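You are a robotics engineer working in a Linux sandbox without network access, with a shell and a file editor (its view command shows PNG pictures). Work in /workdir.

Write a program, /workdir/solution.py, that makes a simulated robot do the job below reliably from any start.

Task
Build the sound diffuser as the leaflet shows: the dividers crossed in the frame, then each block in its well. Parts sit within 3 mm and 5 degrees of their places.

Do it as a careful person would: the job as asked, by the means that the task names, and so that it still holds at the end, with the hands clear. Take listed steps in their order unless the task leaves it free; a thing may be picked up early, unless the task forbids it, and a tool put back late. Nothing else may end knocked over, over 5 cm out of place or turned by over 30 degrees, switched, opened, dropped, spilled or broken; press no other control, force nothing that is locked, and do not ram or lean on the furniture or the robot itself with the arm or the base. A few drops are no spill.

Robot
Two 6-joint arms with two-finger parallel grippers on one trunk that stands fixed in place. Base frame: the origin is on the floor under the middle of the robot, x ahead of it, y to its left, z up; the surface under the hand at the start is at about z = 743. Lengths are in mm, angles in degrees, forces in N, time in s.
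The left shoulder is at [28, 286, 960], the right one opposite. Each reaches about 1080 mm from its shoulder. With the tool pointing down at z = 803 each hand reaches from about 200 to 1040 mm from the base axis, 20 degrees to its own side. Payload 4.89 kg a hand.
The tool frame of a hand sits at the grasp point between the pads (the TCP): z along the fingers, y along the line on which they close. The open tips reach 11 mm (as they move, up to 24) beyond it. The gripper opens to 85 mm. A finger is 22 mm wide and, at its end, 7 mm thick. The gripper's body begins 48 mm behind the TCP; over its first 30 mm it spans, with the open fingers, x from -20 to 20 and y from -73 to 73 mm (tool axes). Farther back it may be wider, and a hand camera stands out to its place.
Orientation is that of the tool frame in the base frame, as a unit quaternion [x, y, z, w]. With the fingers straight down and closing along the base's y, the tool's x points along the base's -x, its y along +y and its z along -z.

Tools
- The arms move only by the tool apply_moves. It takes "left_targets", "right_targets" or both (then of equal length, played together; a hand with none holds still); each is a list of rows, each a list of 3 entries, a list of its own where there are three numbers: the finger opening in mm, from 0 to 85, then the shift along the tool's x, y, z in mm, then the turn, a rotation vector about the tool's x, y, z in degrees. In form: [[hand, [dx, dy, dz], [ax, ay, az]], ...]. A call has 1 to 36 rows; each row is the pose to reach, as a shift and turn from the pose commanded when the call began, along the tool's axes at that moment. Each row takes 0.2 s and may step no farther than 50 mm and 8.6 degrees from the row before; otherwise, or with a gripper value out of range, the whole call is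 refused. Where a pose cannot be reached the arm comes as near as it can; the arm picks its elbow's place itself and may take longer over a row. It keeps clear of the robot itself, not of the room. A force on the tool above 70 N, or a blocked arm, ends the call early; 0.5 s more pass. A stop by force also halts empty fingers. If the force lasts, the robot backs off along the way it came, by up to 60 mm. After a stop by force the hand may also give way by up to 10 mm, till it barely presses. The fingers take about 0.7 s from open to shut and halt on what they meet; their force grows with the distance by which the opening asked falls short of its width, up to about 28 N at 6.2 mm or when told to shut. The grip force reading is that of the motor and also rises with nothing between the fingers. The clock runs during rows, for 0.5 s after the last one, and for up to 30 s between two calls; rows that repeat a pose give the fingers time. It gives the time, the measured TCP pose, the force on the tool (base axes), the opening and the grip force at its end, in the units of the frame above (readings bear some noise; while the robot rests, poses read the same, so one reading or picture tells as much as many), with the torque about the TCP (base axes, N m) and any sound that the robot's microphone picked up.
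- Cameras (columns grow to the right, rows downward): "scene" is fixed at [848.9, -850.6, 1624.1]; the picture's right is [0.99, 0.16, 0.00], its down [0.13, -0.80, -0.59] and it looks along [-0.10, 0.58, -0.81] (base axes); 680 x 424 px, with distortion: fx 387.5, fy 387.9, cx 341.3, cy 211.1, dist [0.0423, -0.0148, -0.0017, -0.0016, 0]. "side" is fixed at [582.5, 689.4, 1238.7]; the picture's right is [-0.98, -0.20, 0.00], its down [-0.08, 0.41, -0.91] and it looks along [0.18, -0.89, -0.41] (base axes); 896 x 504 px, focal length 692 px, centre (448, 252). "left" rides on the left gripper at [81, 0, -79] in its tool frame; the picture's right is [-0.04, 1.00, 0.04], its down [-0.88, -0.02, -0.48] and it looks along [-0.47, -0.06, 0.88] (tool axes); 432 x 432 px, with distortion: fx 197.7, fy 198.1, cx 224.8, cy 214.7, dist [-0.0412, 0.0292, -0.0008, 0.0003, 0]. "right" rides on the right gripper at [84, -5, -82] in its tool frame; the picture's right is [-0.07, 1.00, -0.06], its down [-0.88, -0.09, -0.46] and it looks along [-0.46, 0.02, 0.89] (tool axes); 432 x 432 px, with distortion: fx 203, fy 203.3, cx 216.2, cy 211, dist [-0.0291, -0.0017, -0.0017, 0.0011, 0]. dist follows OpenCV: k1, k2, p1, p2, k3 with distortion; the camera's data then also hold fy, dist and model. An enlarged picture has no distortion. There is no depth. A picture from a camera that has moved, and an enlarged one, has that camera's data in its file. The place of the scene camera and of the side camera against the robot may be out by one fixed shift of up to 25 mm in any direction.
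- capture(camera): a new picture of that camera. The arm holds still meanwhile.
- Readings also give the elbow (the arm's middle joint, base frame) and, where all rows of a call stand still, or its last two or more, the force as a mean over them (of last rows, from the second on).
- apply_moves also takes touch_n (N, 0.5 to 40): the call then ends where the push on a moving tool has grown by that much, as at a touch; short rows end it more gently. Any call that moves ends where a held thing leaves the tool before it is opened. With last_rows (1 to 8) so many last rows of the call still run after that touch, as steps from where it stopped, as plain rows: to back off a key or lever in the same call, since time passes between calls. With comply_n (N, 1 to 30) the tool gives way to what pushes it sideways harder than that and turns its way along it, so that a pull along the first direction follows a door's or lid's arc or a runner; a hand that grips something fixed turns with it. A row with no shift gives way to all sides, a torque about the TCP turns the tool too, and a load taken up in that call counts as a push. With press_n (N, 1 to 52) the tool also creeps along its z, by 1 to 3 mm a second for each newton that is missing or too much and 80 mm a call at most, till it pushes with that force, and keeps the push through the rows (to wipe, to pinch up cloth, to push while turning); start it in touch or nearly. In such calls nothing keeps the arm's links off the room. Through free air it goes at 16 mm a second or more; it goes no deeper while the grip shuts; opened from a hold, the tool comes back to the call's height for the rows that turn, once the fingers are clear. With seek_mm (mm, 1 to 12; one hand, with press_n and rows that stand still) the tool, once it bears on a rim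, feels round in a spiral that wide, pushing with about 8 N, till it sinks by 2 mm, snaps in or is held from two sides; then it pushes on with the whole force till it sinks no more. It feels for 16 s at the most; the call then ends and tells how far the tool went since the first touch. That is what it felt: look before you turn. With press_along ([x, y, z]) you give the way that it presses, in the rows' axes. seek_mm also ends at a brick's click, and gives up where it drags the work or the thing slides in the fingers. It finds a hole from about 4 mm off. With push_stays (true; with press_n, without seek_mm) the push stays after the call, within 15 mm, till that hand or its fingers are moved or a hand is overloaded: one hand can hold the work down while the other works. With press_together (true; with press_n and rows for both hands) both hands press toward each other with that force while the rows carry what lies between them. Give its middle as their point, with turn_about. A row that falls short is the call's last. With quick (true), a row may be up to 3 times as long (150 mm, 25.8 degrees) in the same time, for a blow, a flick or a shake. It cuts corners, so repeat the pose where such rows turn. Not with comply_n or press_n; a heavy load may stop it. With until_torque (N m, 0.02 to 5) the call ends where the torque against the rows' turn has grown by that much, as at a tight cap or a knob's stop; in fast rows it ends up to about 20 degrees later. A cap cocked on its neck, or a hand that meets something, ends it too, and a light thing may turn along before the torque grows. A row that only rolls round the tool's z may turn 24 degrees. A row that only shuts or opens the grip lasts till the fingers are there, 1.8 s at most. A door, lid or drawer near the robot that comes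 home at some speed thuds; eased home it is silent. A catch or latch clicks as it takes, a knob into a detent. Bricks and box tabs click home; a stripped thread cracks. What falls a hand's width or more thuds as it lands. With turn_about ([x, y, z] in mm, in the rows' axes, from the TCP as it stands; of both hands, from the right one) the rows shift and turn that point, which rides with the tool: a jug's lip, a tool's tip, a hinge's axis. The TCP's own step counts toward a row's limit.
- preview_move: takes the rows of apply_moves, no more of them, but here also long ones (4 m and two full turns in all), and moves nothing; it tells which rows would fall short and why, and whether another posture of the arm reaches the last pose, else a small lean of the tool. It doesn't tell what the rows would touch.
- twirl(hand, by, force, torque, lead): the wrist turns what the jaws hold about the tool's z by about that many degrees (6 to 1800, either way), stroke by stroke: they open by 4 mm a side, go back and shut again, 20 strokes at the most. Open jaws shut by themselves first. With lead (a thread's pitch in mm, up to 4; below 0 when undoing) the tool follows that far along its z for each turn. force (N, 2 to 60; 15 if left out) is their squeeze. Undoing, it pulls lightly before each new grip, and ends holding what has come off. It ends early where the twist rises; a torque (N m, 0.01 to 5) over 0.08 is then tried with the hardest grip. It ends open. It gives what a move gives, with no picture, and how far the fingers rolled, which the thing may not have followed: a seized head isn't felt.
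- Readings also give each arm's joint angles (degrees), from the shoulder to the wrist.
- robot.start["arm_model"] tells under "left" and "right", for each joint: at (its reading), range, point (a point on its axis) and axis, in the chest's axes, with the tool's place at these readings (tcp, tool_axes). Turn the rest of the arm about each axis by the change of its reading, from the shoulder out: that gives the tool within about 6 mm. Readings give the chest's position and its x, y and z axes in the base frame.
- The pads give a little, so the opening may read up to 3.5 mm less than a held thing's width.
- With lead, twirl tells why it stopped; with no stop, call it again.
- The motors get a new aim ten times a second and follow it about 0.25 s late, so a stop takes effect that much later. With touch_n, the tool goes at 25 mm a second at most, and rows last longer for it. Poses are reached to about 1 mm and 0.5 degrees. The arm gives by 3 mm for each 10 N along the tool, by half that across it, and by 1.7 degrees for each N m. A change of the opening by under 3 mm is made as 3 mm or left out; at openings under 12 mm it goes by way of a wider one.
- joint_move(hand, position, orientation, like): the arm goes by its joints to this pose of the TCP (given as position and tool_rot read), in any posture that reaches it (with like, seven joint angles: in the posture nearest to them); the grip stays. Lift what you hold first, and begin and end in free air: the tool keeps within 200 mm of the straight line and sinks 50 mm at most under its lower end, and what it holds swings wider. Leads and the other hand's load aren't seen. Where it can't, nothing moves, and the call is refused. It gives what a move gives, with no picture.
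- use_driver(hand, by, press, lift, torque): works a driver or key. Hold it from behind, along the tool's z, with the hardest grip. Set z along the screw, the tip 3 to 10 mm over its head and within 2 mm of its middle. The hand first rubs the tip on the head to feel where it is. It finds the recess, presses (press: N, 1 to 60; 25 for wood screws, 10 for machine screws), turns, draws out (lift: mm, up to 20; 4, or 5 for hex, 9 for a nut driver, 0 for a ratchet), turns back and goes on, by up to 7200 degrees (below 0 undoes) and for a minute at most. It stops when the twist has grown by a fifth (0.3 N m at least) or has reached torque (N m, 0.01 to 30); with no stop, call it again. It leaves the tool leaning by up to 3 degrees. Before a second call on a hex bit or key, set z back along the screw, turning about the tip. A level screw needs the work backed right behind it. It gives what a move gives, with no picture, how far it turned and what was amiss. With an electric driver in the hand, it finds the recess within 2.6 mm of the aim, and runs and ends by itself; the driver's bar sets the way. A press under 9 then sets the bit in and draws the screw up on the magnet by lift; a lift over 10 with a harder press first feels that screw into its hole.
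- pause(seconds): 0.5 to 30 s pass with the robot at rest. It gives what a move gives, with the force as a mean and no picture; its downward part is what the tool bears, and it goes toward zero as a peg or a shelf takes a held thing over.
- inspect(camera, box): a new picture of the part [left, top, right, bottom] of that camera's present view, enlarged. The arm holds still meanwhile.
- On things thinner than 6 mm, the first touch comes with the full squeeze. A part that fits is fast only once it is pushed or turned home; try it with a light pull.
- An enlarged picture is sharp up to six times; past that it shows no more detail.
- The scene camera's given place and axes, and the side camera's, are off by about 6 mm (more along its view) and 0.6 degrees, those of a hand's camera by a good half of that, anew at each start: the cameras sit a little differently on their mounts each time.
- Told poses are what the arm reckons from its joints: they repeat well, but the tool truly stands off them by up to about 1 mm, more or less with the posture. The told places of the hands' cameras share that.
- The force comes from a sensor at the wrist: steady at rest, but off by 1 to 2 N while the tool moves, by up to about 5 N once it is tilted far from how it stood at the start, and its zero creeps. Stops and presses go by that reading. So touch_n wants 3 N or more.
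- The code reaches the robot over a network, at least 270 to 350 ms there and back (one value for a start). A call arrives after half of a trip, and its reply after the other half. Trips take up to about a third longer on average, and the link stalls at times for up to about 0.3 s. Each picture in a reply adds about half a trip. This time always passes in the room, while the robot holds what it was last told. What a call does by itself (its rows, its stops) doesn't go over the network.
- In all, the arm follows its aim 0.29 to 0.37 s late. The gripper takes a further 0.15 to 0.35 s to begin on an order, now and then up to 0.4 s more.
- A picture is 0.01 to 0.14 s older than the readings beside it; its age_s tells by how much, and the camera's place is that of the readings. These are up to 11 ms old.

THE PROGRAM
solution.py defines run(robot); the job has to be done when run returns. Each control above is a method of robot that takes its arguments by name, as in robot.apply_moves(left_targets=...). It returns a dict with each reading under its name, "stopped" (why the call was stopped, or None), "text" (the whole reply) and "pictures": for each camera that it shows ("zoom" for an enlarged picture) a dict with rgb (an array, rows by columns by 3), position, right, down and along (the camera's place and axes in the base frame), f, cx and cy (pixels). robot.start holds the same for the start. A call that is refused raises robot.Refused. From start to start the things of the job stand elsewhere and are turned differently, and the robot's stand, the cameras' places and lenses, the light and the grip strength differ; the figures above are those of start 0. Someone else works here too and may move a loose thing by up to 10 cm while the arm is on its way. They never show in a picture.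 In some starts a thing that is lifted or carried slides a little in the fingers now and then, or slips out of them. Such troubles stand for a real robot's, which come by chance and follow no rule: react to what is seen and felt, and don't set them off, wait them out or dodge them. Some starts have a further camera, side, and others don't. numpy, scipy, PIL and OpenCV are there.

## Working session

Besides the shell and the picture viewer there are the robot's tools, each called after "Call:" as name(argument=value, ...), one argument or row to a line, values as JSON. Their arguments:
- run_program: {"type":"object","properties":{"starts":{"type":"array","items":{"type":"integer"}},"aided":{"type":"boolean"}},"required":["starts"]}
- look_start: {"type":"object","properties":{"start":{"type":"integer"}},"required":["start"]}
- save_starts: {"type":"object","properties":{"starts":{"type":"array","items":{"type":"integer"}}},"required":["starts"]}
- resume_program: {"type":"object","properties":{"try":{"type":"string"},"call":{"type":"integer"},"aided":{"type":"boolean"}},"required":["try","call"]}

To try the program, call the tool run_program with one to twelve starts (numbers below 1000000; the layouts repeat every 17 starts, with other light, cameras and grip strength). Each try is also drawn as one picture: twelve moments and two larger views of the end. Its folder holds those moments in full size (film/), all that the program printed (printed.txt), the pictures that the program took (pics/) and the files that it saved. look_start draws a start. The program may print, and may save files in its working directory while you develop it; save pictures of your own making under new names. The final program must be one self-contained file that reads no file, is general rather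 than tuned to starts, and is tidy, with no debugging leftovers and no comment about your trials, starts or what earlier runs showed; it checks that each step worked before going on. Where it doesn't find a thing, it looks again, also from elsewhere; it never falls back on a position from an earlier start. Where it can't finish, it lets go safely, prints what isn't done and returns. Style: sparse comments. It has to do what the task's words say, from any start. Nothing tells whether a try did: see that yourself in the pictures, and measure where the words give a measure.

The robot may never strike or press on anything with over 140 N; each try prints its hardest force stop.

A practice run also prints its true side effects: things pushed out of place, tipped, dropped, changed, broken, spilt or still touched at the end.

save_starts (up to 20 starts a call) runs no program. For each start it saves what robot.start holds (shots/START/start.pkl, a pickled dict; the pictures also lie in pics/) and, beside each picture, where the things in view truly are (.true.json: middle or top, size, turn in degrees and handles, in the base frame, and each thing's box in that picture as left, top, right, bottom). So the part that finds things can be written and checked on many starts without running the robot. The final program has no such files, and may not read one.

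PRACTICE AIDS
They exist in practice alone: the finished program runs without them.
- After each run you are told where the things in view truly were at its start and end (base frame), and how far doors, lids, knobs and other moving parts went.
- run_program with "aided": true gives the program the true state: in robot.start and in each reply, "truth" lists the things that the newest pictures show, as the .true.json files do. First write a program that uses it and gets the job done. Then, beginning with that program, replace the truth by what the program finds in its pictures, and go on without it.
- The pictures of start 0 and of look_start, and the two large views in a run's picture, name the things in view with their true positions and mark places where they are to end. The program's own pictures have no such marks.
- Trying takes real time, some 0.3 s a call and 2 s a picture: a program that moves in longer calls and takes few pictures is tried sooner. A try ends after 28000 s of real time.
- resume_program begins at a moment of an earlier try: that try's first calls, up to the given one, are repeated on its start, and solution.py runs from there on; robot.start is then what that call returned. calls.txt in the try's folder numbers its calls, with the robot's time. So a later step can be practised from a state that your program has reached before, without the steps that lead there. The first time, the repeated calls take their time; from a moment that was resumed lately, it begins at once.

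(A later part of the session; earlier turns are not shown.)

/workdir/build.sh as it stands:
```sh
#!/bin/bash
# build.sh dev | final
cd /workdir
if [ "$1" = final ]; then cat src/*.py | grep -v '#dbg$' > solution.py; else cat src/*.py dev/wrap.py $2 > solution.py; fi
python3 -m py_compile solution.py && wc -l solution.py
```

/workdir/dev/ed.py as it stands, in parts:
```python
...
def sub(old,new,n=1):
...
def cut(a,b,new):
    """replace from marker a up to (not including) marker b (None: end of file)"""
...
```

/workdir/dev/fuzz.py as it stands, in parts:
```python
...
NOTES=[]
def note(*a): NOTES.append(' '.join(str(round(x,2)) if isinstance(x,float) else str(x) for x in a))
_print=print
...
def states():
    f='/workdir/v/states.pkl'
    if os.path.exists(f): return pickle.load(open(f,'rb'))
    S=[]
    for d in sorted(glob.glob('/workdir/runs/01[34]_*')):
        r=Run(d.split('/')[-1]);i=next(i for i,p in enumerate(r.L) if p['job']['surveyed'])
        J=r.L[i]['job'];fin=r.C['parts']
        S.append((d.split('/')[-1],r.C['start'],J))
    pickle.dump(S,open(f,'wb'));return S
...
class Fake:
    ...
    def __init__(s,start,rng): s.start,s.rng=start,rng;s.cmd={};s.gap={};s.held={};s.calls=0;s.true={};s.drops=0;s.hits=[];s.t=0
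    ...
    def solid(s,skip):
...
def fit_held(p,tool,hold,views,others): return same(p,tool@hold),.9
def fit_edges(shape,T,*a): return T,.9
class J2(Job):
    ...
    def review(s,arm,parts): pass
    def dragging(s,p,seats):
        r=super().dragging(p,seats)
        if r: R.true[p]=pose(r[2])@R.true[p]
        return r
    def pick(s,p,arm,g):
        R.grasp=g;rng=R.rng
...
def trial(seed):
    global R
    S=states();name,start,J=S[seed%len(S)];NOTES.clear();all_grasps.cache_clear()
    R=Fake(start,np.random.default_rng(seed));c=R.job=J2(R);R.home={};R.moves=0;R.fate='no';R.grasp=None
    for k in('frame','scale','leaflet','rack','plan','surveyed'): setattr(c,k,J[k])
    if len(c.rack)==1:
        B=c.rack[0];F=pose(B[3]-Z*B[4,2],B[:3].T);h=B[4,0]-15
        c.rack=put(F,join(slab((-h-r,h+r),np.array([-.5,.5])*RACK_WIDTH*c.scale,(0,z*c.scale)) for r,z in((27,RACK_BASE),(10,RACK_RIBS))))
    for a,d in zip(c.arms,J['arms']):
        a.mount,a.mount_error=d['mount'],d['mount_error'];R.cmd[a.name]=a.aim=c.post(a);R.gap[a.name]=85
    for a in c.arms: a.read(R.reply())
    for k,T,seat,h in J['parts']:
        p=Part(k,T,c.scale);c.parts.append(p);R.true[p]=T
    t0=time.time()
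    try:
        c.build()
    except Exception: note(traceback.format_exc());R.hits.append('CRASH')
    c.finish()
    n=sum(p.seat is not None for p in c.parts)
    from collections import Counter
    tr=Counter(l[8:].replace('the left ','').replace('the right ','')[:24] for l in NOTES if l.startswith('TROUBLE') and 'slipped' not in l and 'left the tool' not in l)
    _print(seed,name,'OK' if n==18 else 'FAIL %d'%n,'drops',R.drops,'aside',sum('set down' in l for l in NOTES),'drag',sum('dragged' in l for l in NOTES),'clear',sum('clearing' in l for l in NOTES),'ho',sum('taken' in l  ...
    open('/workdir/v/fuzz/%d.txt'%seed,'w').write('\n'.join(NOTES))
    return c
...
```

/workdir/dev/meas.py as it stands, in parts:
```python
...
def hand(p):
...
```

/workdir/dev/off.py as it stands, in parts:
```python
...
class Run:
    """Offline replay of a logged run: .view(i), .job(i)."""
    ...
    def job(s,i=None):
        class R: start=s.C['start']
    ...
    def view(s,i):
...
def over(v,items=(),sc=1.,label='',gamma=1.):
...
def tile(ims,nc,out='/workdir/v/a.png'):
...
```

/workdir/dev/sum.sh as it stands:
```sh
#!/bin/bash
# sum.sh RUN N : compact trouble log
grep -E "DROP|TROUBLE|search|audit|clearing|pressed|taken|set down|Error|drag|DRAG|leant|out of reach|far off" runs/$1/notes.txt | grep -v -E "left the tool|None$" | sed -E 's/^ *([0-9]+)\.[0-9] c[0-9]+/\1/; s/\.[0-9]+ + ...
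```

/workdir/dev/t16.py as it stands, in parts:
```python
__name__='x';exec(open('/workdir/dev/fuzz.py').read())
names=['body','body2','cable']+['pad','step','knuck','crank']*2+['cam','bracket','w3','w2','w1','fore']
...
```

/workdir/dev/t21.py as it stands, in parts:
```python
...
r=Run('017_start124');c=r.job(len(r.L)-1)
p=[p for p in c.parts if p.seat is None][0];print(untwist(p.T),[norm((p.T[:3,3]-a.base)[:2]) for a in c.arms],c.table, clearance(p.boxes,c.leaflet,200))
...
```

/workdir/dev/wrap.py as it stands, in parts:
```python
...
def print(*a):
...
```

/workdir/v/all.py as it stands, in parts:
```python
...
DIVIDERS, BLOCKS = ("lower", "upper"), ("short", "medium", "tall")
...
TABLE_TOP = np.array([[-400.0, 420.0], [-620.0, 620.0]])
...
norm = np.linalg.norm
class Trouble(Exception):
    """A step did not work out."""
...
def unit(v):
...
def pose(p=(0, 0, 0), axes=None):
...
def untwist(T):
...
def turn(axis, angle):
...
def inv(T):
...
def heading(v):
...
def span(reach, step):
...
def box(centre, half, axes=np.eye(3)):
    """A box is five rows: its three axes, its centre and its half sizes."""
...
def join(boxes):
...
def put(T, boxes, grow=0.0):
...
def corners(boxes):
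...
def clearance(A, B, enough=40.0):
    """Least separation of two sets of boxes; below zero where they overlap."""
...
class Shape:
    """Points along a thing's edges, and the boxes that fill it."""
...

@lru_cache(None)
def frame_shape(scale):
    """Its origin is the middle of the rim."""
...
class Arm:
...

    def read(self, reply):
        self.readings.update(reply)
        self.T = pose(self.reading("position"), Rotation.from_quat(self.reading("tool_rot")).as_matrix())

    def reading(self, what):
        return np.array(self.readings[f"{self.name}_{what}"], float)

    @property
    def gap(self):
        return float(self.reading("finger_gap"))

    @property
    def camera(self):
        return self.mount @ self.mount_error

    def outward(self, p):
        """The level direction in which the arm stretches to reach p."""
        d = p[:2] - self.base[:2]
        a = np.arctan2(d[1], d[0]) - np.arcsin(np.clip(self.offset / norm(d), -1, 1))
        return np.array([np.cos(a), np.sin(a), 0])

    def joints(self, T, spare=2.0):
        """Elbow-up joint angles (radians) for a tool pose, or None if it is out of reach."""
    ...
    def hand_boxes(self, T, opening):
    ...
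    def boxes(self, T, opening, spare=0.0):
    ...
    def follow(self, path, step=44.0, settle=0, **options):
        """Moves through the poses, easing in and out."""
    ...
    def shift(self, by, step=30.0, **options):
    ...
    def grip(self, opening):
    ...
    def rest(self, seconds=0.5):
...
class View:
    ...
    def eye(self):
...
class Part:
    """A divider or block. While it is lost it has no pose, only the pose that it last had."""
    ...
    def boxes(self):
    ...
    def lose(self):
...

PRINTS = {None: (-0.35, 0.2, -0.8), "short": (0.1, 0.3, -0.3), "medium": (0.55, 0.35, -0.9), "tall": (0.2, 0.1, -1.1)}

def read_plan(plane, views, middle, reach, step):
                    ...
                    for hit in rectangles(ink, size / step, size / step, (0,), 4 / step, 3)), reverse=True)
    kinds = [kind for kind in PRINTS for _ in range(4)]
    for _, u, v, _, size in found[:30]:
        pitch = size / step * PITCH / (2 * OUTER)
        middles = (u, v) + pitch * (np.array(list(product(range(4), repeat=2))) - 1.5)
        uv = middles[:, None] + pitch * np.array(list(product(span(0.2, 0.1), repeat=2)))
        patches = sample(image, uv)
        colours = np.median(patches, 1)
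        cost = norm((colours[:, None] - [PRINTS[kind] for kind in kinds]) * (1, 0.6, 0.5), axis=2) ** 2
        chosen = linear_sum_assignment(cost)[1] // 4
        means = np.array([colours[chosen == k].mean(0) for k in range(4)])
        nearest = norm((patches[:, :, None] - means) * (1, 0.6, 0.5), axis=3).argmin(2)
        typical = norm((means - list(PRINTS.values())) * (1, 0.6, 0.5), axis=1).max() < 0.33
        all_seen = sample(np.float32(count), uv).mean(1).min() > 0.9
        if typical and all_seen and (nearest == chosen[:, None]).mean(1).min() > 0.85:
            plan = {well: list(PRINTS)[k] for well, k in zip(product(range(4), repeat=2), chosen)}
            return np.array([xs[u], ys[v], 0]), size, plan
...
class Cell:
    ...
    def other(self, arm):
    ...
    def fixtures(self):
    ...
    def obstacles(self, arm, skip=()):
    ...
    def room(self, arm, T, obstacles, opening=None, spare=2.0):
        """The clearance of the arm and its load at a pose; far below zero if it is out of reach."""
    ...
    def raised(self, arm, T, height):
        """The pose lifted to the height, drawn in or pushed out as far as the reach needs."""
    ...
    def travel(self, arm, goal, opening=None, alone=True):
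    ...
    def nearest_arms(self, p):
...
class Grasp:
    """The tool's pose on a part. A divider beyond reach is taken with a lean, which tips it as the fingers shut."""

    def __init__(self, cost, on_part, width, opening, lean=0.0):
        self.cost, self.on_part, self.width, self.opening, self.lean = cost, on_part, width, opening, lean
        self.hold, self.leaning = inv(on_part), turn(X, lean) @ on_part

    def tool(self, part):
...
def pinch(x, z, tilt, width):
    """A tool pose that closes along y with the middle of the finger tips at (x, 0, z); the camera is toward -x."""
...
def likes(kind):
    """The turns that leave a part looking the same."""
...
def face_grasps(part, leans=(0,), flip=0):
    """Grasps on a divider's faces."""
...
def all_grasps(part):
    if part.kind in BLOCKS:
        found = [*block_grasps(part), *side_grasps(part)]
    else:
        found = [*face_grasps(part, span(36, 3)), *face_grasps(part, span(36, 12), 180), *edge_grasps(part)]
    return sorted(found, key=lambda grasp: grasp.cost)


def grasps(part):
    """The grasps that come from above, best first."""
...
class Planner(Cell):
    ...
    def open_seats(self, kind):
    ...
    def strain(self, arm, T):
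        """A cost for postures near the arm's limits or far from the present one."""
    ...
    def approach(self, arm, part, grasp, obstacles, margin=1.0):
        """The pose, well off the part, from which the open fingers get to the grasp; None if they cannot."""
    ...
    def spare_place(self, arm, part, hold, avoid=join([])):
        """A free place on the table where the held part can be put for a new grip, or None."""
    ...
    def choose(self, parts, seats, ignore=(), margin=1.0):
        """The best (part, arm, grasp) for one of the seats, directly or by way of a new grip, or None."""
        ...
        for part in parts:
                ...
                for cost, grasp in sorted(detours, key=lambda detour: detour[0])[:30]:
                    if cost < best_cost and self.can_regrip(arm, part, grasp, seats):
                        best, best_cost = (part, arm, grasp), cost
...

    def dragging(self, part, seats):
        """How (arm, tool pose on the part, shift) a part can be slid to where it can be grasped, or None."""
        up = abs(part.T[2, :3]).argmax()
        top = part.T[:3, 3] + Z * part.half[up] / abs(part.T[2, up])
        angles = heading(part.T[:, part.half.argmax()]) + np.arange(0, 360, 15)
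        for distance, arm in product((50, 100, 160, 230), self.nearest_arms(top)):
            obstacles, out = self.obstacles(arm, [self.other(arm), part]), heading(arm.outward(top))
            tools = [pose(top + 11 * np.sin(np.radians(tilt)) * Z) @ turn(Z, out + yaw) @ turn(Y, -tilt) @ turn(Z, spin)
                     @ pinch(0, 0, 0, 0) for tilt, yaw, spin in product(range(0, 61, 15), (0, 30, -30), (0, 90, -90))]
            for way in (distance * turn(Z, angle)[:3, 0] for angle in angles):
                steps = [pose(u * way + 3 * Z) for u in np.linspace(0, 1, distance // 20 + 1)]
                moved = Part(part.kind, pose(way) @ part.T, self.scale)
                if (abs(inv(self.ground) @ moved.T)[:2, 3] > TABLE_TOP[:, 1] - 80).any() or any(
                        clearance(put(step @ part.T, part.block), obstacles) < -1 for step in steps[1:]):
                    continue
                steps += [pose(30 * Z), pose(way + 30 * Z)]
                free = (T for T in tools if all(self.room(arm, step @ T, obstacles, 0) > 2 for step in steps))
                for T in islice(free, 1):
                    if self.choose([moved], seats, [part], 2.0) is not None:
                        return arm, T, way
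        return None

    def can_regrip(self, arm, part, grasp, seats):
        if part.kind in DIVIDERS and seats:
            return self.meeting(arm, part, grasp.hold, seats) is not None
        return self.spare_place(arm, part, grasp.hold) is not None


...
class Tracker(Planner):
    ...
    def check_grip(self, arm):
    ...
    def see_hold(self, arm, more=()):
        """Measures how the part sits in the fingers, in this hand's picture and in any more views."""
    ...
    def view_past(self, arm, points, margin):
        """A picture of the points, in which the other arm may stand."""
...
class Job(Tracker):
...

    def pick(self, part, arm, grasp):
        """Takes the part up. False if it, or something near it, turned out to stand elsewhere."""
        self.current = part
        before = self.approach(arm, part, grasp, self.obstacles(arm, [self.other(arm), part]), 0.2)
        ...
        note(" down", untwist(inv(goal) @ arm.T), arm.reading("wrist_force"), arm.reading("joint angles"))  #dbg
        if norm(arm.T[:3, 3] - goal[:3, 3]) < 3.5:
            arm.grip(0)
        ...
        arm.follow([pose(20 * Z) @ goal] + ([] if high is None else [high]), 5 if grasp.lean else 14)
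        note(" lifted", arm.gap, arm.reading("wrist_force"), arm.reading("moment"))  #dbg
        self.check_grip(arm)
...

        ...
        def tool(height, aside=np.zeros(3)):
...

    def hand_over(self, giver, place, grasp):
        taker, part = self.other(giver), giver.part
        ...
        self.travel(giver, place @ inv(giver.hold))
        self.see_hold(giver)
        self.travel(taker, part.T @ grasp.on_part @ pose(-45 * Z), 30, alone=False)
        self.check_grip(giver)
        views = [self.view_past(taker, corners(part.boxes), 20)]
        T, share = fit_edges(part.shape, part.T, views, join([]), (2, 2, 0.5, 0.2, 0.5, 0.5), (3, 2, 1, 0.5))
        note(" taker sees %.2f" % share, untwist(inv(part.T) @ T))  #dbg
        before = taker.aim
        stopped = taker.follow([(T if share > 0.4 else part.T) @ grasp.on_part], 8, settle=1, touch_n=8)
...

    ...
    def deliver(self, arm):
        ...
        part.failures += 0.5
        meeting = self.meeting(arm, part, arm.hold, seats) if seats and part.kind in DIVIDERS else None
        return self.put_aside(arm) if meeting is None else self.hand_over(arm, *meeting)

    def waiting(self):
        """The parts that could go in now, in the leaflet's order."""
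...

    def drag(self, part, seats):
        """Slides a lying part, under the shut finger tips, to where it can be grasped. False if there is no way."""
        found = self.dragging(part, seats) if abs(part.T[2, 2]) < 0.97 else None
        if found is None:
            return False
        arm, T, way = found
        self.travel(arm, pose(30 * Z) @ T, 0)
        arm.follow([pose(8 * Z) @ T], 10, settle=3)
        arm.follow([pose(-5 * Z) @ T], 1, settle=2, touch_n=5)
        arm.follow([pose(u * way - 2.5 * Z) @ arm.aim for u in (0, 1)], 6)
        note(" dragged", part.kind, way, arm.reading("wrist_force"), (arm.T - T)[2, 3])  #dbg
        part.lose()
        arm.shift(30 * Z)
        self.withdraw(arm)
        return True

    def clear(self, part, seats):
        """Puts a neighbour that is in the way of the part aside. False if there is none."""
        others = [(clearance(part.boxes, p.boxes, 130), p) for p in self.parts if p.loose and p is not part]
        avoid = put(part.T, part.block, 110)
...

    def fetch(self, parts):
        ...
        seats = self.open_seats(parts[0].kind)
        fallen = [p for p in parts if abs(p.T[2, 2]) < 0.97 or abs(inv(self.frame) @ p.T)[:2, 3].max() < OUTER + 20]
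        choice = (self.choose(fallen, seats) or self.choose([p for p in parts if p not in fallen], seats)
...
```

View /workdir/runs/017_start124/film.png

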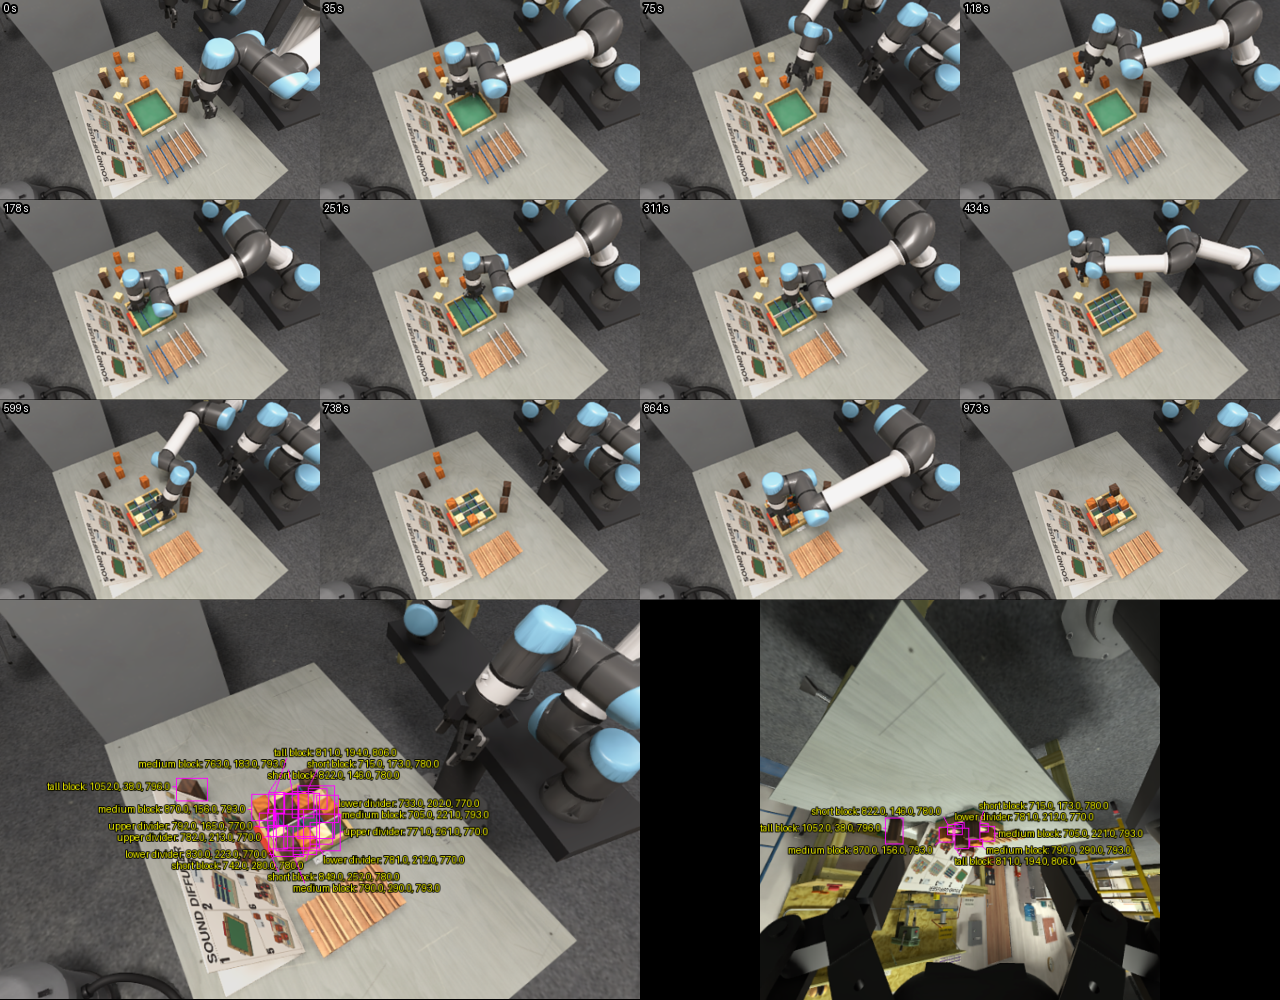

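```bash
cd /workdir && cat >> dev/t21.py <<'E'
def spare(a,T):
    z=T[:3,2];w=T[:3,3]-a.tool*z;out=a.outward(w);ac=np.array([-out[1],out[0],0]);n=unit(np.array([-z[2]*ac[1],z[2]*ac[0],z@out]))
    return a.upper+a.fore-norm(w-a.neck*n-a.offset*ac-a.base)
for a in c.arms:
    O=c.obstacles(a,[c.other(a),p]);res=[]
    for g in grasps(p):
        T=g.tool(p);s=spare(a,T)
        if s>-6:
            res.append((round(clearance(a.hand_boxes(T,g.opening),O),1),round(s,1),round(g.cost),round(heading(T[:,2])),round(np.degrees(np.arccos(-T[2,2]))),round(g.opening),[round(c.room(a,T@pose(-Z*d),O,g.opening,.3)) for d in(0,20,40,60)],[round(c.room(a,pose(Z*d)@T,O,g.opening,.3)) for d in(20,40,60)]))
    for x in sorted(res,reverse=True)[:12]: print(a.name,*x)
i=[int(l.split()[2][1:]) for l in open(r.d+'/notes.txt') if ' plan ' in l][0]
B=c.leaflet[:1];K=corners(B);sh=Shape([(K[a],K[b]) for a in range(8) for b in range(a) if bin(a^b).count('1')==1],[box((0,0,-50),(1,1,1))],1.,spacing=4)
tile([over(r.view(k),[(sh,np.eye(4),join([])),(p.shape,p.T,join([]))],1.3) for k in(i-1,i,2)],3)
E
python3 dev/t21.py | tail -24
```

```text
left 2.7 17.3 193 -31 45 53 [-22, -8, -22, -18] [-2, -10, -11]
left 2.3 23.5 106 -31 58 50 [-46, -40, -25, -14] [-31, -12, -5]
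left 2.1 7.1 92 -31 44 50 [2, -15, -10, -6] [-4, -6, 1]
left 2.1 7.1 89 -31 44 50 [2, -15, -10, -6] [-4, -6, 1]
left 1.7 18.0 99 -31 51 50 [-18, -15, -14, -9] [-7, -9, -2]
left 1.2 23.2 113 -31 65 50 [-80, -72, -59, -41] [-60, -42, -24]
left 1.0 23.5 61 -31 58 57 [-46, -40, -25, -14] [-31, -13, -6]
left 0.8 18.0 96 -31 51 50 [-18, -15, -14, -9] [-7, -9, -2]
left 0.7 18.0 54 -31 51 57 [-18, -16, -16, -11] [-9, -10, -3]
left 0.7 18.0 51 -31 51 57 [-18, -16, -16, -11] [-9, -10, -3]
left 0.5 23.2 68 -31 65 57 [-80, -72, -59, -41] [-60, -42, -24]
left 0.5 7.1 47 -31 44 57 [0, -16, -12, -8] [-6, -7, 0]
right 27.0 -0.5 202 14 65 73 [-999, 38, 40, 40] [31, 36, 40]
right 27.0 -0.7 200 14 65 73 [-999, 37, 40, 40] [31, 35, 40]
right 27.0 -1.0 198 14 65 73 [-999, 37, 40, 40] [30, 35, 40]
right 27.0 -1.4 196 14 65 73 [-999, 36, 40, 40] [30, 34, 39]
right 26.7 -3.4 180 14 65 73 [-999, -999, -999, -999] [-999, -999, -999]
right 26.7 -3.4 177 14 65 73 [-999, 36, 40, 40] [-999, 34, 39]
right 26.6 -1.3 195 14 58 73 [-999, 28, 40, 40] [-999, 27, 34]
right 26.6 -1.4 193 14 58 73 [-999, 28, 40, 40] [-999, 27, 33]
right 26.6 -1.6 191 14 58 73 [-999, 28, 40, 40] [-999, 27, 32]
right 26.6 -1.9 189 14 58 73 [-999, 28, 40, 40] [-999, 27, 30]
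right 26.6 -2.8 183 14 58 73 [-999, 28, 40, 40] [-999, 27, 27]
right 26.6 -4.7 178 14 65 73 [-999, -999, -999, -999] [-999, -999, -999]
```

View /workdir/v/a.png

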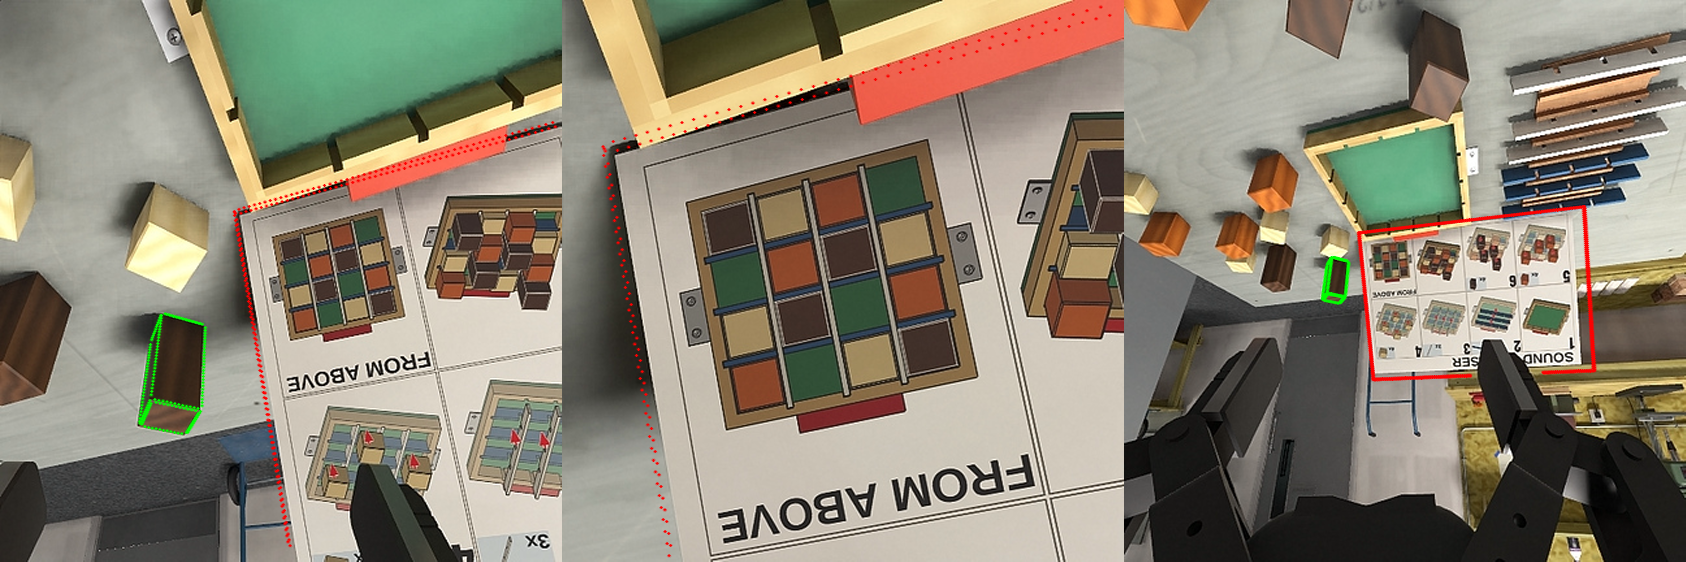

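```bash
cd /workdir && cat > /tmp/e.py <<'E'
exec(open('dev/ed.py').read())
# plan colours
sub("""PRINTS = {None: (-0.35, 0.2, -0.8), "short": (0.1, 0.3, -0.3), "medium": (0.55, 0.35, -0.9), "tall": (0.2, 0.1, -1.1)}""",
"""PRINTS = {None: (-0.4, 0.2, -0.9), "short": (0.1, 0.3, -0.35), "medium": (0.55, 0.6, -0.95), "tall": (0.2, 0.1, -1.3)}
PRINT_WEIGHTS = (1, 0.2, 0.5)""")
sub("* (1, 0.6, 0.5), axis","* PRINT_WEIGHTS, axis",3)
# sliding
sub("""@lru_cache(None)
def all_grasps(part):""",'''def sliding_grasps(part, out):
    """Holds that do for sliding a part: askew on a block that stands, with the shut tips on top of what lies."""
    if not part.upright:
        up = abs(part.T[2, :3]).argmax()
        top = part.T[:3, 3] + Z * (part.half[up] / abs(part.T[2, up]) + 6)
        for tilt, yaw, spin in product(range(0, 61, 15), (0, 30, -30), (0, 90, -90)):
            T = pose(top + 11 * np.sin(np.radians(tilt)) * Z) @ turn(Z, out + yaw) @ turn(Y, -tilt) @ turn(Z, spin)
            yield Grasp(0, inv(part.T) @ T @ pinch(0, 0, 0, 0), 0, 0)
    elif part.kind in BLOCKS:
        skews = ((10, 12), (20, 12), (10, 3), (30, 10), (20, 3), (10, -5), (0, -10), (20, -3))
        for (spin, x), tilt, like, side, sign in product(skews, range(0, 73, 8), likes(part.kind), (1, -1), (1, -1)):
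            width = np.sqrt(8) * part.half[1] * np.cos(np.radians(45 - spin))
            on_part = like @ turn(Z, side * spin) @ pinch(sign * x, part.half[2] - 15, sign * tilt, width)
            if (part.T @ like)[2, 2] > 0:
                yield Grasp(0, on_part, width, width + 8)


@lru_cache(None)
def all_grasps(part):''')
cut("    def dragging(self, part, seats):","    def can_regrip(",'''    def dragging(self, part, seats):
        """How (arm, grasp, shift) a part can be slid to where it can be taken up, or None."""
        angles = heading(part.T[:, 0 if part.upright else part.half.argmax()]) + np.arange(0, 360, 15)
        for distance, arm in product((50, 100, 160, 230), self.nearest_arms(part.T[:, 3])):
            obstacles = self.obstacles(arm, [self.other(arm), part])
            holds = list(islice((grasp for grasp in sliding_grasps(part, heading(arm.outward(part.T[:3, 3])))
                                 if self.approach(arm, part, grasp, obstacles) is not None), 20))
            for way in (distance * turn(Z, angle)[:3, 0] for angle in angles):
                steps = [pose(u * way) for u in np.linspace(0, 1, distance // 20 + 1)]
                moved = Part(part.kind, pose(way) @ part.T, self.scale)
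                if (abs(inv(self.ground) @ moved.T)[:2, 3] > TABLE_TOP[:, 1] - 80).any() or any(
                        clearance(put(pose(3 * Z) @ step, part.boxes), obstacles) < -1 for step in steps[1:]):
                    continue
                free = (grasp for grasp in holds if self.approach(arm, moved, grasp, obstacles) is not None and all(
                    self.room(arm, step @ grasp.tool(part), obstacles, grasp.opening, 0.5) > 3 for step in steps))
                for grasp in islice(free, 1):
                    if self.choose([moved], seats, [part], 2.0) is not None:
                        return arm, grasp, way
        return None

''')
sub("""    @property
    def loose(self):""","""    @property
    def upright(self):
        return abs(self.T[2, 2]) > 0.97

    @property
    def loose(self):""")
sub("if abs(p.T[2, 2]) < 0.97 or abs(inv","if not p.upright or abs(inv")
sub('''    def pick(self, part, arm, grasp):
        """Takes the part up. False if it, or something near it, turned out to stand elsewhere."""
''','''    def seize(self, part, arm, grasp):
        """Shuts the fingers at a grasp. False if the part, or something near it, turned out to stand elsewhere."""
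''')
cut("        if norm(arm.T[:3, 3] - goal[:3, 3]) < 3.5:","        note(\" lifted\"",'''        arrived = norm(arm.T[:3, 3] - goal[:3, 3]) < 3.5
        if arrived:
            arm.grip(0)
            arm.rest()
        note(" shut", arm.gap, arm.reading("gripper_force"), arm.reading("wrist_force"), arm.reading("moment"), untwist(inv(goal) @ arm.T))  #dbg
        if grasp.width and not (arrived and grasp.least < arm.gap < grasp.width + 3 + 0.3 * abs(grasp.lean)):
            arm.grip(grasp.opening)
            arm.follow([before], 10)
            part.lose()
            raise Trouble(f"the fingers did not close on a {part.kind} part")
        return True

    def pick(self, part, arm, grasp):
        if not self.seize(part, arm, grasp):
            return False
        goal = grasp.tool(part)
        arm.part, arm.hold, part.holder, part.attempts = part, grasp.hold, arm, []
        high = self.raised(arm, goal, goal[2, 3] + 42)
        arm.follow([pose(20 * Z) @ goal] + ([] if high is None else [high]), 5 if grasp.lean else 14)
''')
sub("""    def __init__(self, cost, on_part, width, opening, lean=0.0):
        self.cost, self.on_part, self.width, self.opening, self.lean = cost, on_part, width, opening, lean
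        self.hold, self.leaning = inv(on_part), turn(X, lean) @ on_part
""","""    def __init__(self, cost, on_part, width, opening, lean=0.0, play=0.0):
        self.cost, self.on_part, self.width, self.opening, self.lean = cost, on_part, width, opening, lean
        self.hold, self.leaning, self.least = inv(on_part), turn(X, lean) @ on_part, max(width - play - 4.5, 0.8)
""")
sub("yield Grasp(0, on_part, width, width + 8)","yield Grasp(0, on_part, width, width + 8, play=width - 2 * part.half[1])")
cut("    def drag(self, part, seats):","    def clear(self",'''    def drag(self, part, seats):
        """Slides a part to where it can be taken up. False if there is no way."""
        found = self.dragging(part, seats)
        if found is None:
            return False
        arm, grasp, way = found
        if self.seize(part, arm, grasp):
            if not grasp.width:
                arm.shift(-11 * Z, 1, settle=2, touch_n=5)
            arm.follow([pose(u * way + Z * (1 if grasp.width else -2.5)) @ arm.aim for u in (0, 1)], 6)
            note(" dragged", part.kind, way, arm.reading("wrist_force"), arm.gap, grasp.width)  #dbg
            arm.grip(grasp.opening)
            part.T = pose(way) @ part.T
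            back = self.approach(arm, part, grasp, self.obstacles(arm, [part]), 0.0)
            arm.follow([pose(30 * Z) @ arm.aim if back is None else back], 10)
            part.lose()
        return True

''')
# hand-over
cut("        self.see_hold(giver)\n","        note(\" taker sees",'''        self.see_hold(giver)
        views = self.see_face(taker, part, grasp)
        self.travel(taker, part.T @ grasp.on_part @ pose(-45 * Z), 30, alone=False)
        self.check_grip(giver)
        views.append(self.view_past(taker, corners(part.boxes), 20))
        T, share = fit_edges(part.shape, part.T, views, join([]), (2, 2, 2, 0.2, 0.5, 0.5), (3, 2, 1, 0.5))
''')
sub("""    def hand_over(self, giver, place, grasp):""",'''    def see_face(self, taker, part, grasp):
        """Measures from aside how a divider hangs in the other hand. Gives a list of no or one view."""
        giver, obstacles = part.holder, self.obstacles(taker)
        for angle, back, side in product((35, 25, 45, 15), (110, 170), (1, -1)):
            goal = part.T @ grasp.on_part @ turn(X, side * angle) @ pose(-back * Z)
            if self.room(taker, goal, obstacles, 85, 5) > 25:
                self.travel(taker, goal, 85, alone=False)
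                self.check_grip(giver)
                views = [self.view_past(taker, corners(part.boxes), 30)]
                T, share = fit_held(part, giver.T, giver.hold, views, join([]))
                note(" face %d %.2f" % (angle, share), untwist(inv(part.T) @ T))  #dbg
                if share > 0.45:
                    part.T, giver.hold = T, inv(giver.T) @ T
                taker.grip(30)
                return views
        return []

    def hand_over(self, giver, place, grasp):''')
sub("""        meeting = self.meeting(arm, part, arm.hold, seats) if seats and part.kind in DIVIDERS else None
""","""        passing = seats and part.kind in DIVIDERS and len(part.attempts) < 2
        meeting = self.meeting(arm, part, arm.hold, seats) if passing else None
""")
E
python3 /tmp/e.py && ./build.sh dev && cat > dev/t21.py <<'E'
exec(open('dev/off.py').read())
r=Run('017_start124');c=r.job(len(r.L)-1)
p=[p for p in c.parts if p.seat is None][0];t=time.time()
a,g,w=c.dragging(p,c.open_seats('tall'));T=g.tool(p)
print(a.name,heading(T[:,2]),np.degrees(np.arccos(-T[2,2])),g.opening,w,c.room(a,T,c.obstacles(a,[p]),g.opening),time.time()-t)
E
python3 dev/t21.py; python3 - <<'E'
s=open('/workdir/dev/fuzz.py').read()
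s=s.replace("""    def dragging(s,p,seats):
        r=super().dragging(p,seats)
        if r: R.true[p]=pose(r[2])@R.true[p]
        return r
""","""    def drag(s,p,seats):
        global FATES
        keep,FATES=FATES,[1,0,0,0]
        try: r=super().drag(p,seats)
        finally: FATES=keep
        if r and p.T is None and 'dragged' in NOTES[-1]+NOTES[-2]: R.true[p]=p.last
        return r
""")
s=s.replace("""    t0=time.time()
""","""    if 'shuffle' in sys.argv:
        rng=R.rng;M=pose(c.frame[:3,3]+[*rng.uniform(-15,15,2),0])@turn(Z,rng.uniform(-3,3))@pose(-c.frame[:3,3])
        c.frame=M@c.frame;c.leaflet=put(M,c.leaflet);c.rack=put(M,c.rack)
        for p in c.parts: R.true[p]=p.T=M@p.T
        for p in c.parts:
            for _ in range(30*(p.kind in BLOCKS)):
                T=pose([*rng.uniform(-12,12,2),0])@p.T@turn(Z,rng.uniform(0,90))
                if clearance(put(T,p.block),R.solid([p])[1:])>min(20,clearance(p.boxes,R.solid([p])[1:])): R.true[p]=p.T=T;break
    t0=time.time()
""")
s=s.replace("glob.glob('/workdir/runs/01[34]_*')):","glob.glob('/workdir/runs/01[3457]_*'))[::-1]:\n        k=int(d.split('start')[1])%17\n        if '129' in d or any(int(x[0].split('start')[1])%17==k for x in S): continue")
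s=s.replace("'%.0fs'%(time.time()-t0),","'%.0fs'%(time.time()-t0),*[(p.kind,R.true[p][:3,3].round().tolist(),round(min(norm((R.true[p][:3,3]-a.base)[:2]) for a in c.arms))) for p in (c.waiting() or [p for p in c.parts if p.seat is None])[:2]],")
open('/workdir/dev/fuzz.py','w').write(s)
E
rm v/states.pkl; export OMP_NUM_THREADS=1; python3 dev/fuzz.py "[0]" calm shuffle; (python3 dev/fuzz.py "range(2,50,2)" calm shuffle > /tmp/f1.txt 2>&1 &  python3 dev/fuzz.py "range(1,50,2)" calm shuffle > /tmp/f2.txt 2>&1; wait); cat /tmp/f1.txt /tmp/f2.txt | sort -n | grep -v -E "OK drops 0 aside . drag 0 clear 0 ho .    [0-9]+s"; cat /tmp/f[12].txt | wc -l
```

```text
2176 solution.py
left -1.0110869629293653 48.001010753564934 66.77460902322926 [-42.85  25.76   0.  ] -999.0 1.2557711601257324
0 017_start130 OK drops 0 aside 0 drag 0 clear 0 ho 0    16s
10 017_start119 OK drops 0 aside 1 drag 0 clear 1 ho 1    20s
27 017_start119 FAIL 2 drops 0 aside 0 drag 0 clear 0 ho 0    4s ('lower', [1052.0, 44.0, 763.0], 1061)
49
```

```bash
cd /workdir && cat > /tmp/e.py <<'E'
exec(open('dev/ed.py').read())
sub("""            holds = list(islice((grasp for grasp in sliding_grasps(part, heading(arm.outward(part.T[:3, 3])))
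                                 if self.approach(arm, part, grasp, obstacles) is not None), 20))
""","""            holds = (grasp for grasp in sliding_grasps(part, heading(arm.outward(part.T[:3, 3])))
                     if self.approach(arm, part, grasp, obstacles) is not None)
            holds = sorted(islice(holds, 20), key=lambda grasp: self.strain(arm, grasp.tool(part)))
""")
sub("face_grasps(part, span(36, 3))","face_grasps(part, span(48, 3))")
E
python3 /tmp/e.py; python3 dev/t21.py;  OMP_NUM_THREADS=1 python3 dev/fuzz.py "[27]" calm shuffle; grep -h "pick.*lean -\?[1-9]" runs/01[3-7]*/notes.txt | sed -E 's/.*lean (\S+) .*/\1/' | sort -n | uniq -c | tr '\n' ';'; ./build.sh dev
```

```text
left -1.0110869629293782 48.00101075356495 66.77460902322926 [-42.85  25.76   0.  ] -999.0 1.4559695720672607
27 017_start119 FAIL 2 drops 0 aside 0 drag 0 clear 0 ho 0    4s ('lower', [1052.0, 44.0, 763.0], 1061)
      1 -30;      1 -27;      2 -21;      6 -15;      1 -12;      1 -9;      4 -6;      9 -3;      1 9;      1 21;      6 30;      2 36;2177 solution.py
```

Call:
run_program(
  starts=[121,124,129],
  aided=true,
)

```text
start 121: the program ran to its end; ended at 1021 s after 707 calls; force stops 0; side effects: none; picture: runs/018_start121/film.png
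truly, at the start (base frame, mm): upper divider middle [801.0, 157.0, 760.0], turned -105.0 degrees; upper divider middle [920.0, 143.0, 760.0], turned 75.0 degrees; upper divider middle [843.0, 158.0, 760.0], turned 75.0 degrees; lower divider middle [881.0, 148.0, 760.0], turned -105.0 degrees; lower divider middle [958.0, 128.0, 760.0], turned -105.0 degrees; lower divider middle [996.0, 118.0, 760.0], turned -105.0 degrees; short block middle [567.0, -162.0, 764.0], turned -148.0 degrees; short block middle [605.0, -508.0, 764.0], turned 46.0 degrees; short block middle [668.0, -421.0, 764.0], turned -69.0 degrees; short block middle [1014.0, -480.0, 764.0], turned 62.0 degrees; medium block middle [563.0, -370.0, 777.0], turned -23.0 degrees; medium block middle [830.0, -454.0, 777.0], turned -40.0 degrees; medium block middle [844.0, -608.0, 777.0], turned -180.0 degrees; medium block middle [693.0, -63.0, 777.0], turned -46.0 degrees; tall block middle [841.0, -277.0, 790.0], turned -7.0 degrees; tall block middle [546.0, -254.0, 790.0], turned -105.0 degrees
truly, at the end (base frame, mm): upper divider middle [827.0, -118.0, 763.0], turned -15.0 degrees; upper divider middle [814.0, -167.0, 763.0], turned 165.0 degrees; upper divider middle [840.0, -68.0, 763.0], turned -15.0 degrees; lower divider middle [778.0, -104.0, 763.0], turned -105.0 degrees; lower divider middle [827.0, -117.0, 763.0], turned -105.0 degrees; lower divider middle [877.0, -130.0, 763.0], turned -105.0 degrees; short block middle [908.0, -112.0, 774.0], turned 165.0 degrees; short block middle [833.0, -198.0, 774.0], turned 165.0 degrees; short block middle [822.0, -36.0, 774.0], turned -104.0 degrees; short block middle [746.0, -122.0, 774.0], turned 75.0 degrees; medium block middle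 [760.0, -73.0, 787.0], turned 76.0 degrees; medium block middle [796.0, -136.0, 787.0], turned -14.0 degrees; medium block middle [881.0, -211.0, 787.0], turned 165.0 degrees; medium block middle [871.0, -50.0, 787.0], turned -105.0 degrees; tall block middle [845.0, -149.0, 800.0], turned -15.0 degrees; tall block middle [808.0, -86.0, 800.0], turned -104.0 degrees
cpu 73 seated 18

start 124: the program ran to its end; ended at 1217 s after 812 calls; force stops 0; side effects: none; picture: runs/018_start124/film.png
truly, at the start (base frame, mm): upper divider middle [618.0, 451.0, 767.0], turned -80.0 degrees; upper divider middle [672.0, 471.0, 767.0], turned -78.0 degrees; upper divider middle [711.0, 473.0, 767.0], turned -78.0 degrees; lower divider middle [750.0, 476.0, 767.0], turned -78.0 degrees; lower divider middle [786.0, 490.0, 767.0], turned -78.0 degrees; lower divider middle [835.0, 499.0, 767.0], turned -78.0 degrees; short block middle [983.0, -161.0, 771.0], turned 80.0 degrees; short block middle [931.0, 66.0, 771.0], turned 140.0 degrees; short block middle [782.0, -234.0, 771.0], turned -105.0 degrees; short block middle [873.0, -36.0, 771.0], turned 64.0 degrees; medium block middle [757.0, 18.0, 784.0], turned -164.0 degrees; medium block middle [875.0, -246.0, 784.0], turned 86.0 degrees; medium block middle [886.0, -112.0, 784.0], turned -165.0 degrees; medium block middle [532.0, 22.0, 784.0], turned 172.0 degrees; tall block middle [1052.0, 38.0, 796.0], turned -31.0 degrees; tall block middle [540.0, 162.0, 796.0], turned 62.0 degrees
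truly, at the end (base frame, mm): upper divider middle [792.0, 165.0, 770.0], turned -168.0 degrees; upper divider middle [771.0, 261.0, 770.0], turned -168.0 degrees; upper divider middle [782.0, 213.0, 770.0], turned -168.0 degrees; lower divider middle [830.0, 223.0, 770.0], turned -78.0 degrees; lower divider middle [782.0, 213.0, 770.0], turned -78.0 degrees; lower divider middle [733.0, 202.0, 770.0], turned -78.0 degrees; short block middle [742.0, 280.0, 780.0], turned 12.0 degrees; short block middle [849.0, 253.0, 780.0], turned -168.0 degrees; short block middle [715.0, 172.0, 780.0], turned -78.0 degrees; short block middle [821.0, 145.0, 780.0], turned 102.0 degrees; medium block middle [870.0, 156.0, 793.0], turned -168.0 degrees; medium block middle [703.0, 221.0, 793.0], turned -168.0 degrees; medium block middle [763.0, 184.0, 793.0], turned -168.0 degrees; medium block middle [790.0, 291.0, 793.0], turned -168.0 degrees; tall block middle [753.0, 232.0, 806.0], turned 12.0 degrees; tall block middle [811.0, 194.0, 806.0], turned 102.0 degrees
cpu 81 seated 18

start 129: the program ran to its end; ended at 1014 s after 714 calls; force stops 0; side effects: none; picture: runs/018_start129/film.png
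truly, at the start (base frame, mm): upper divider middle [728.0, 281.0, 760.0], turned -90.0 degrees; upper divider middle [902.0, 280.0, 760.0], turned 91.0 degrees; upper divider middle [927.0, 280.0, 760.0], turned 90.0 degrees; lower divider middle [847.0, 280.0, 760.0], turned -90.0 degrees; lower divider middle [755.0, 267.0, 760.0], turned 90.0 degrees; lower divider middle [807.0, 267.0, 760.0], turned 89.0 degrees; short block middle [615.0, -52.0, 765.0], turned 55.0 degrees; short block middle [941.0, -456.0, 765.0], turned -160.0 degrees; short block middle [854.0, -363.0, 765.0], turned -91.0 degrees; short block middle [632.0, -366.0, 765.0], turned -67.0 degrees; medium block middle [947.0, -342.0, 778.0], turned -8.0 degrees; medium block middle [646.0, -239.0, 778.0], turned 95.0 degrees; medium block middle [943.0, -241.0, 778.0], turned -111.0 degrees; medium block middle [859.0, -171.0, 778.0], turned 21.0 degrees; tall block middle [795.0, -321.0, 791.0], turned 176.0 degrees; tall block middle [793.0, -164.0, 791.0], turned 110.0 degrees
truly, at the end (base frame, mm): upper divider middle [820.0, -41.0, 764.0], turned 180.0 degrees; upper divider middle [821.0, 10.0, 764.0], turned 180.0 degrees; upper divider middle [821.0, 62.0, 764.0], turned 0.0 degrees; lower divider middle [770.0, 10.0, 764.0], turned -90.0 degrees; lower divider middle [871.0, 10.0, 764.0], turned -90.0 degrees; lower divider middle [821.0, 10.0, 764.0], turned 90.0 degrees; short block middle [846.0, -67.0, 774.0], turned 0.0 degrees; short block middle [897.0, 36.0, 774.0], turned 180.0 degrees; short block middle [796.0, 87.0, 774.0], turned -90.0 degrees; short block middle [743.0, -15.0, 774.0], turned 0.0 degrees; medium block middle [744.0, 36.0, 787.0], turned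 90.0 degrees; medium block middle [847.0, 87.0, 787.0], turned 180.0 degrees; medium block middle [795.0, -16.0, 787.0], turned -90.0 degrees; medium block middle [897.0, -67.0, 787.0], turned 0.0 degrees; tall block middle [795.0, 37.0, 800.0], turned 180.0 degrees; tall block middle [743.0, -66.0, 800.0], turned 90.0 degrees
cpu 82 seated 18
```

```bash
cd /workdir && for s in 121 124 129; do echo == $s; dev/sum.sh 018_start$s 14; done; grep -E "face|taker|taken" runs/018_start*/notes.txt | cut -c1-170; grep -B3 -A14 dragged runs/018_start124/notes.txt | grep -v -E "locate|!!" | cut -c1-170; cat > dev/t21.py <<'E'
import sys;sys.argv=['x','[]','calm','shuffle']
exec(open('dev/fuzz.py').read())
c=trial(27);p=c.waiting()[0];seats=c.open_seats('lower')
for a in c.arms:
    O=c.obstacles(a,[c.other(a),p]);res=[]
    for g in grasps(p):
        T=g.tool(p)
        if a.joints(T,.4) is not None:
            B=a.boxes(T,g.opening,.1);M=np.array([[clearance(B[i:i+1],O[j:j+1]) for j in range(len(O))] for i in range(len(B))])
            res.append((float(round(M.min(),1)),[int(x) for x in np.unravel_index(M.argmin(),M.shape)],round(g.cost),float(g.lean),c.approach(a,p,g,O,.25) is not None))
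    _print(a.name,len(res),len(c.fixtures()),sorted(res,reverse=True)[:5])
E
python3 dev/t21.py
```

```text
== 121
256 p57 TROUBLE a lower part slipped from the fingers
280 p62 search lower 0 170 5 0.87 [998.17 118 759 -0. -0. 75.43]
329 p69 taken None 5.1 [-0.1 0 0.8] [ 0 0 0 -0 0 0.08]
== 124
442 p123 TROUBLE a short part slipped from the fingers
473 p128 search short 0 170 5 0.85 [874.24 -33 771 -0. -0. 61.43]
783 p217 TROUBLE a medium part slipped from the fingers
809 p222 search medium 0 170 5 0.83 [ 869.8 -303 767 5 124 124.71]
843 p227 set down [-0.3 1.7 1.9] 5.84
1098 p302 dragged tall [-43. 25.51 0. ] [-0.9 -1 -1.8] 58 58.7
1122 p307 search tall 0 170 5 0.86 [1009.69 64 796 -0. -0. 60.51]
1158 p312 set down [-0.9 2.8 3. ] 6.07
== 129
660 p195 audit medium [ 859.71 -170.76 778.16] 1 0.26
681 p200 search medium 0 170 5 0.75 [ 914.5 -143 777 -0 0 111.22]
705 p205 search medium 0 79.34 5 0.85 [ 913 -144 777 -0 -0. 21 ]
runs/018_start121/notes.txt: 316.5 c198 p68  face 35 0.70 [ 3.39 -0.18 -1.09 -0.   -0.9   0.01]
runs/018_start121/notes.txt: 322.5 c202 p69  taker sees 0.83 [-0.25  0.02 -0.02  0.09 -0.08  0.07]
runs/018_start121/notes.txt: 329.8 c205 p69  taken None 5.1 [-0.1  0.2  0.8] [ 0.15  0.17  0.68 -0.04  0.22  0.08]
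1085.8 c730 p302 pick tall left [1053.74   39.36  795.55] share 0.87 moved [-1.13  1.01  1.   -0.   -0.   -0.41] lean 0.0 cost 0
1091.4 c732 p302  down [ 0.51  0.4  -0.7  -0.12  0.1  -0.03] [-1.6 -1.6 -0.6] [ 16.4  86.9   0.   10.4 144.2 101.4  10.4]
1095.0 c734 p302  shut 58.3 30.9 [-1.4 -1.5 -0.5] [ 0.18 -0.24  0.06] [ 0.28  0.2  -0.89 -0.07 -0.    0.07]
1098.0 c735 p302  dragged tall [-43.    25.51   0.  ] [-0.9 -1.4 -1.8] 58.3 58.7
1122.4 c752 p307 search tall 0 170 5 0.86 [1009.69   64.7   796.74   -0.     -0.     60.51]
1138.6 c761 p310 pick tall right [1009.69   64.7   796.74] share 0.90 moved [ 0.34  0.2   0.34 -0.    0.   -0.17] lean 0.0 cost 64.3
1143.9 c763 p310  down [-0.37 -0.3  -0.33  0.1   0.21 -0.34] [-1.1  1.8  0.2] [ 10.8  90.8   0.    6.7 143.3  49.9 -32.4]
1147.4 c765 p310  shut 42.9 30.5 [-1.5  1.7  0.3] [-0.28 -0.05 -0.24] [-0.32 -0.35 -0.41  0.1   0.21 -0.34]
1149.4 c766 p310  lifted 42.9 [-1.3  1.5 -1.5] [-0.19 -0.12 -0.24]
1149.4 c767 p311  hold1 0.88 [ 0.32  0.64 -0.    0.02 -0.48  0.08] gap 42.9
1153.7 c770 p312  hold1 0.86 [-0.01  0.02  0.09 -0.04 -0.08  0.09] gap 42.9
1158.4 c772 p312  set down [-0.9  2.8  3. ] 6.07
1174.9 c783 p315 pick tall left [796.9   1.2 797.6] share 0.96 moved [ 0.15 -0.37 -0.84 -0.    0.    0.18] lean 0.0 cost 6.3
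1179.9 c785 p315  down [-0.62  0.23 -0.1   0.09 -0.06  0.07] [-1.2 -1.1  0.7] [ 20.5  57.6   0.   47.1 104.7  89.9 -49.3]
1183.4 c787 p315  shut 42.9 31.1 [-1.4 -1.   0.8] [ 0.15 -0.21 -0.01] [-0.62  0.23 -0.3  -0.    0.    0.07]
1185.3 c788 p315  lifted 42.9 [-0.7 -0.8 -0.7] [ 0.09 -0.14 -0.03]
27 017_start119 FAIL 2 drops 0 aside 0 drag 0 clear 0 ho 0    4s ('lower', [1052.0, 44.0, 763.0], 1061)
left 127 15 [(-9.4, [4, 27], 223, -36.0, False), (-9.5, [4, 27], 223, -36.0, False), (-9.5, [4, 27], 215, -36.0, False), (-9.6, [8, 27], 231, -36.0, False), (-9.6, [8, 27], 223, -36.0, False)]
right 34 15 [(4.3, [9, 27], 149, -18.0, True), (2.2, [8, 27], 164, -21.0, True), (1.0, [11, 7], 172, -21.0, True), (0.6, [11, 7], 157, -18.0, True), (0.2, [11, 7], 142, -15.0, False)]
```

```bash
cd /workdir && cat > /tmp/e.py <<'E'
exec(open('dev/ed.py').read())
sub("self.can_regrip(arm, part, grasp, seats):","self.can_regrip(arm, part, grasp, seats, margin < 1):")
sub("""    def can_regrip(self, arm, part, grasp, seats):
        if part.kind in DIVIDERS and seats:
            return self.meeting(arm, part, grasp.hold, seats) is not None
        return self.spare_place(arm, part, grasp.hold) is not None
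""","""    def can_regrip(self, arm, part, grasp, seats, last_resort):
        passing = part.kind in DIVIDERS and seats
        if passing and self.meeting(arm, part, grasp.hold, seats) is not None:
            return True
        return (last_resort or not passing) and self.spare_place(arm, part, grasp.hold) is not None
""")
E
python3 /tmp/e.py; OMP_NUM_THREADS=1 python3 dev/fuzz.py "[27]" calm shuffle; ./build.sh dev dev/drop2.py; (OMP_NUM_THREADS=1 nohup nice python3 dev/fuzz.py "range(200,268)" shuffle > /tmp/f1.txt 2>&1 &)
```

```text
27 017_start119 OK drops 0 aside 1 drag 0 clear 0 ho 1    22s
2205 solution.py
```

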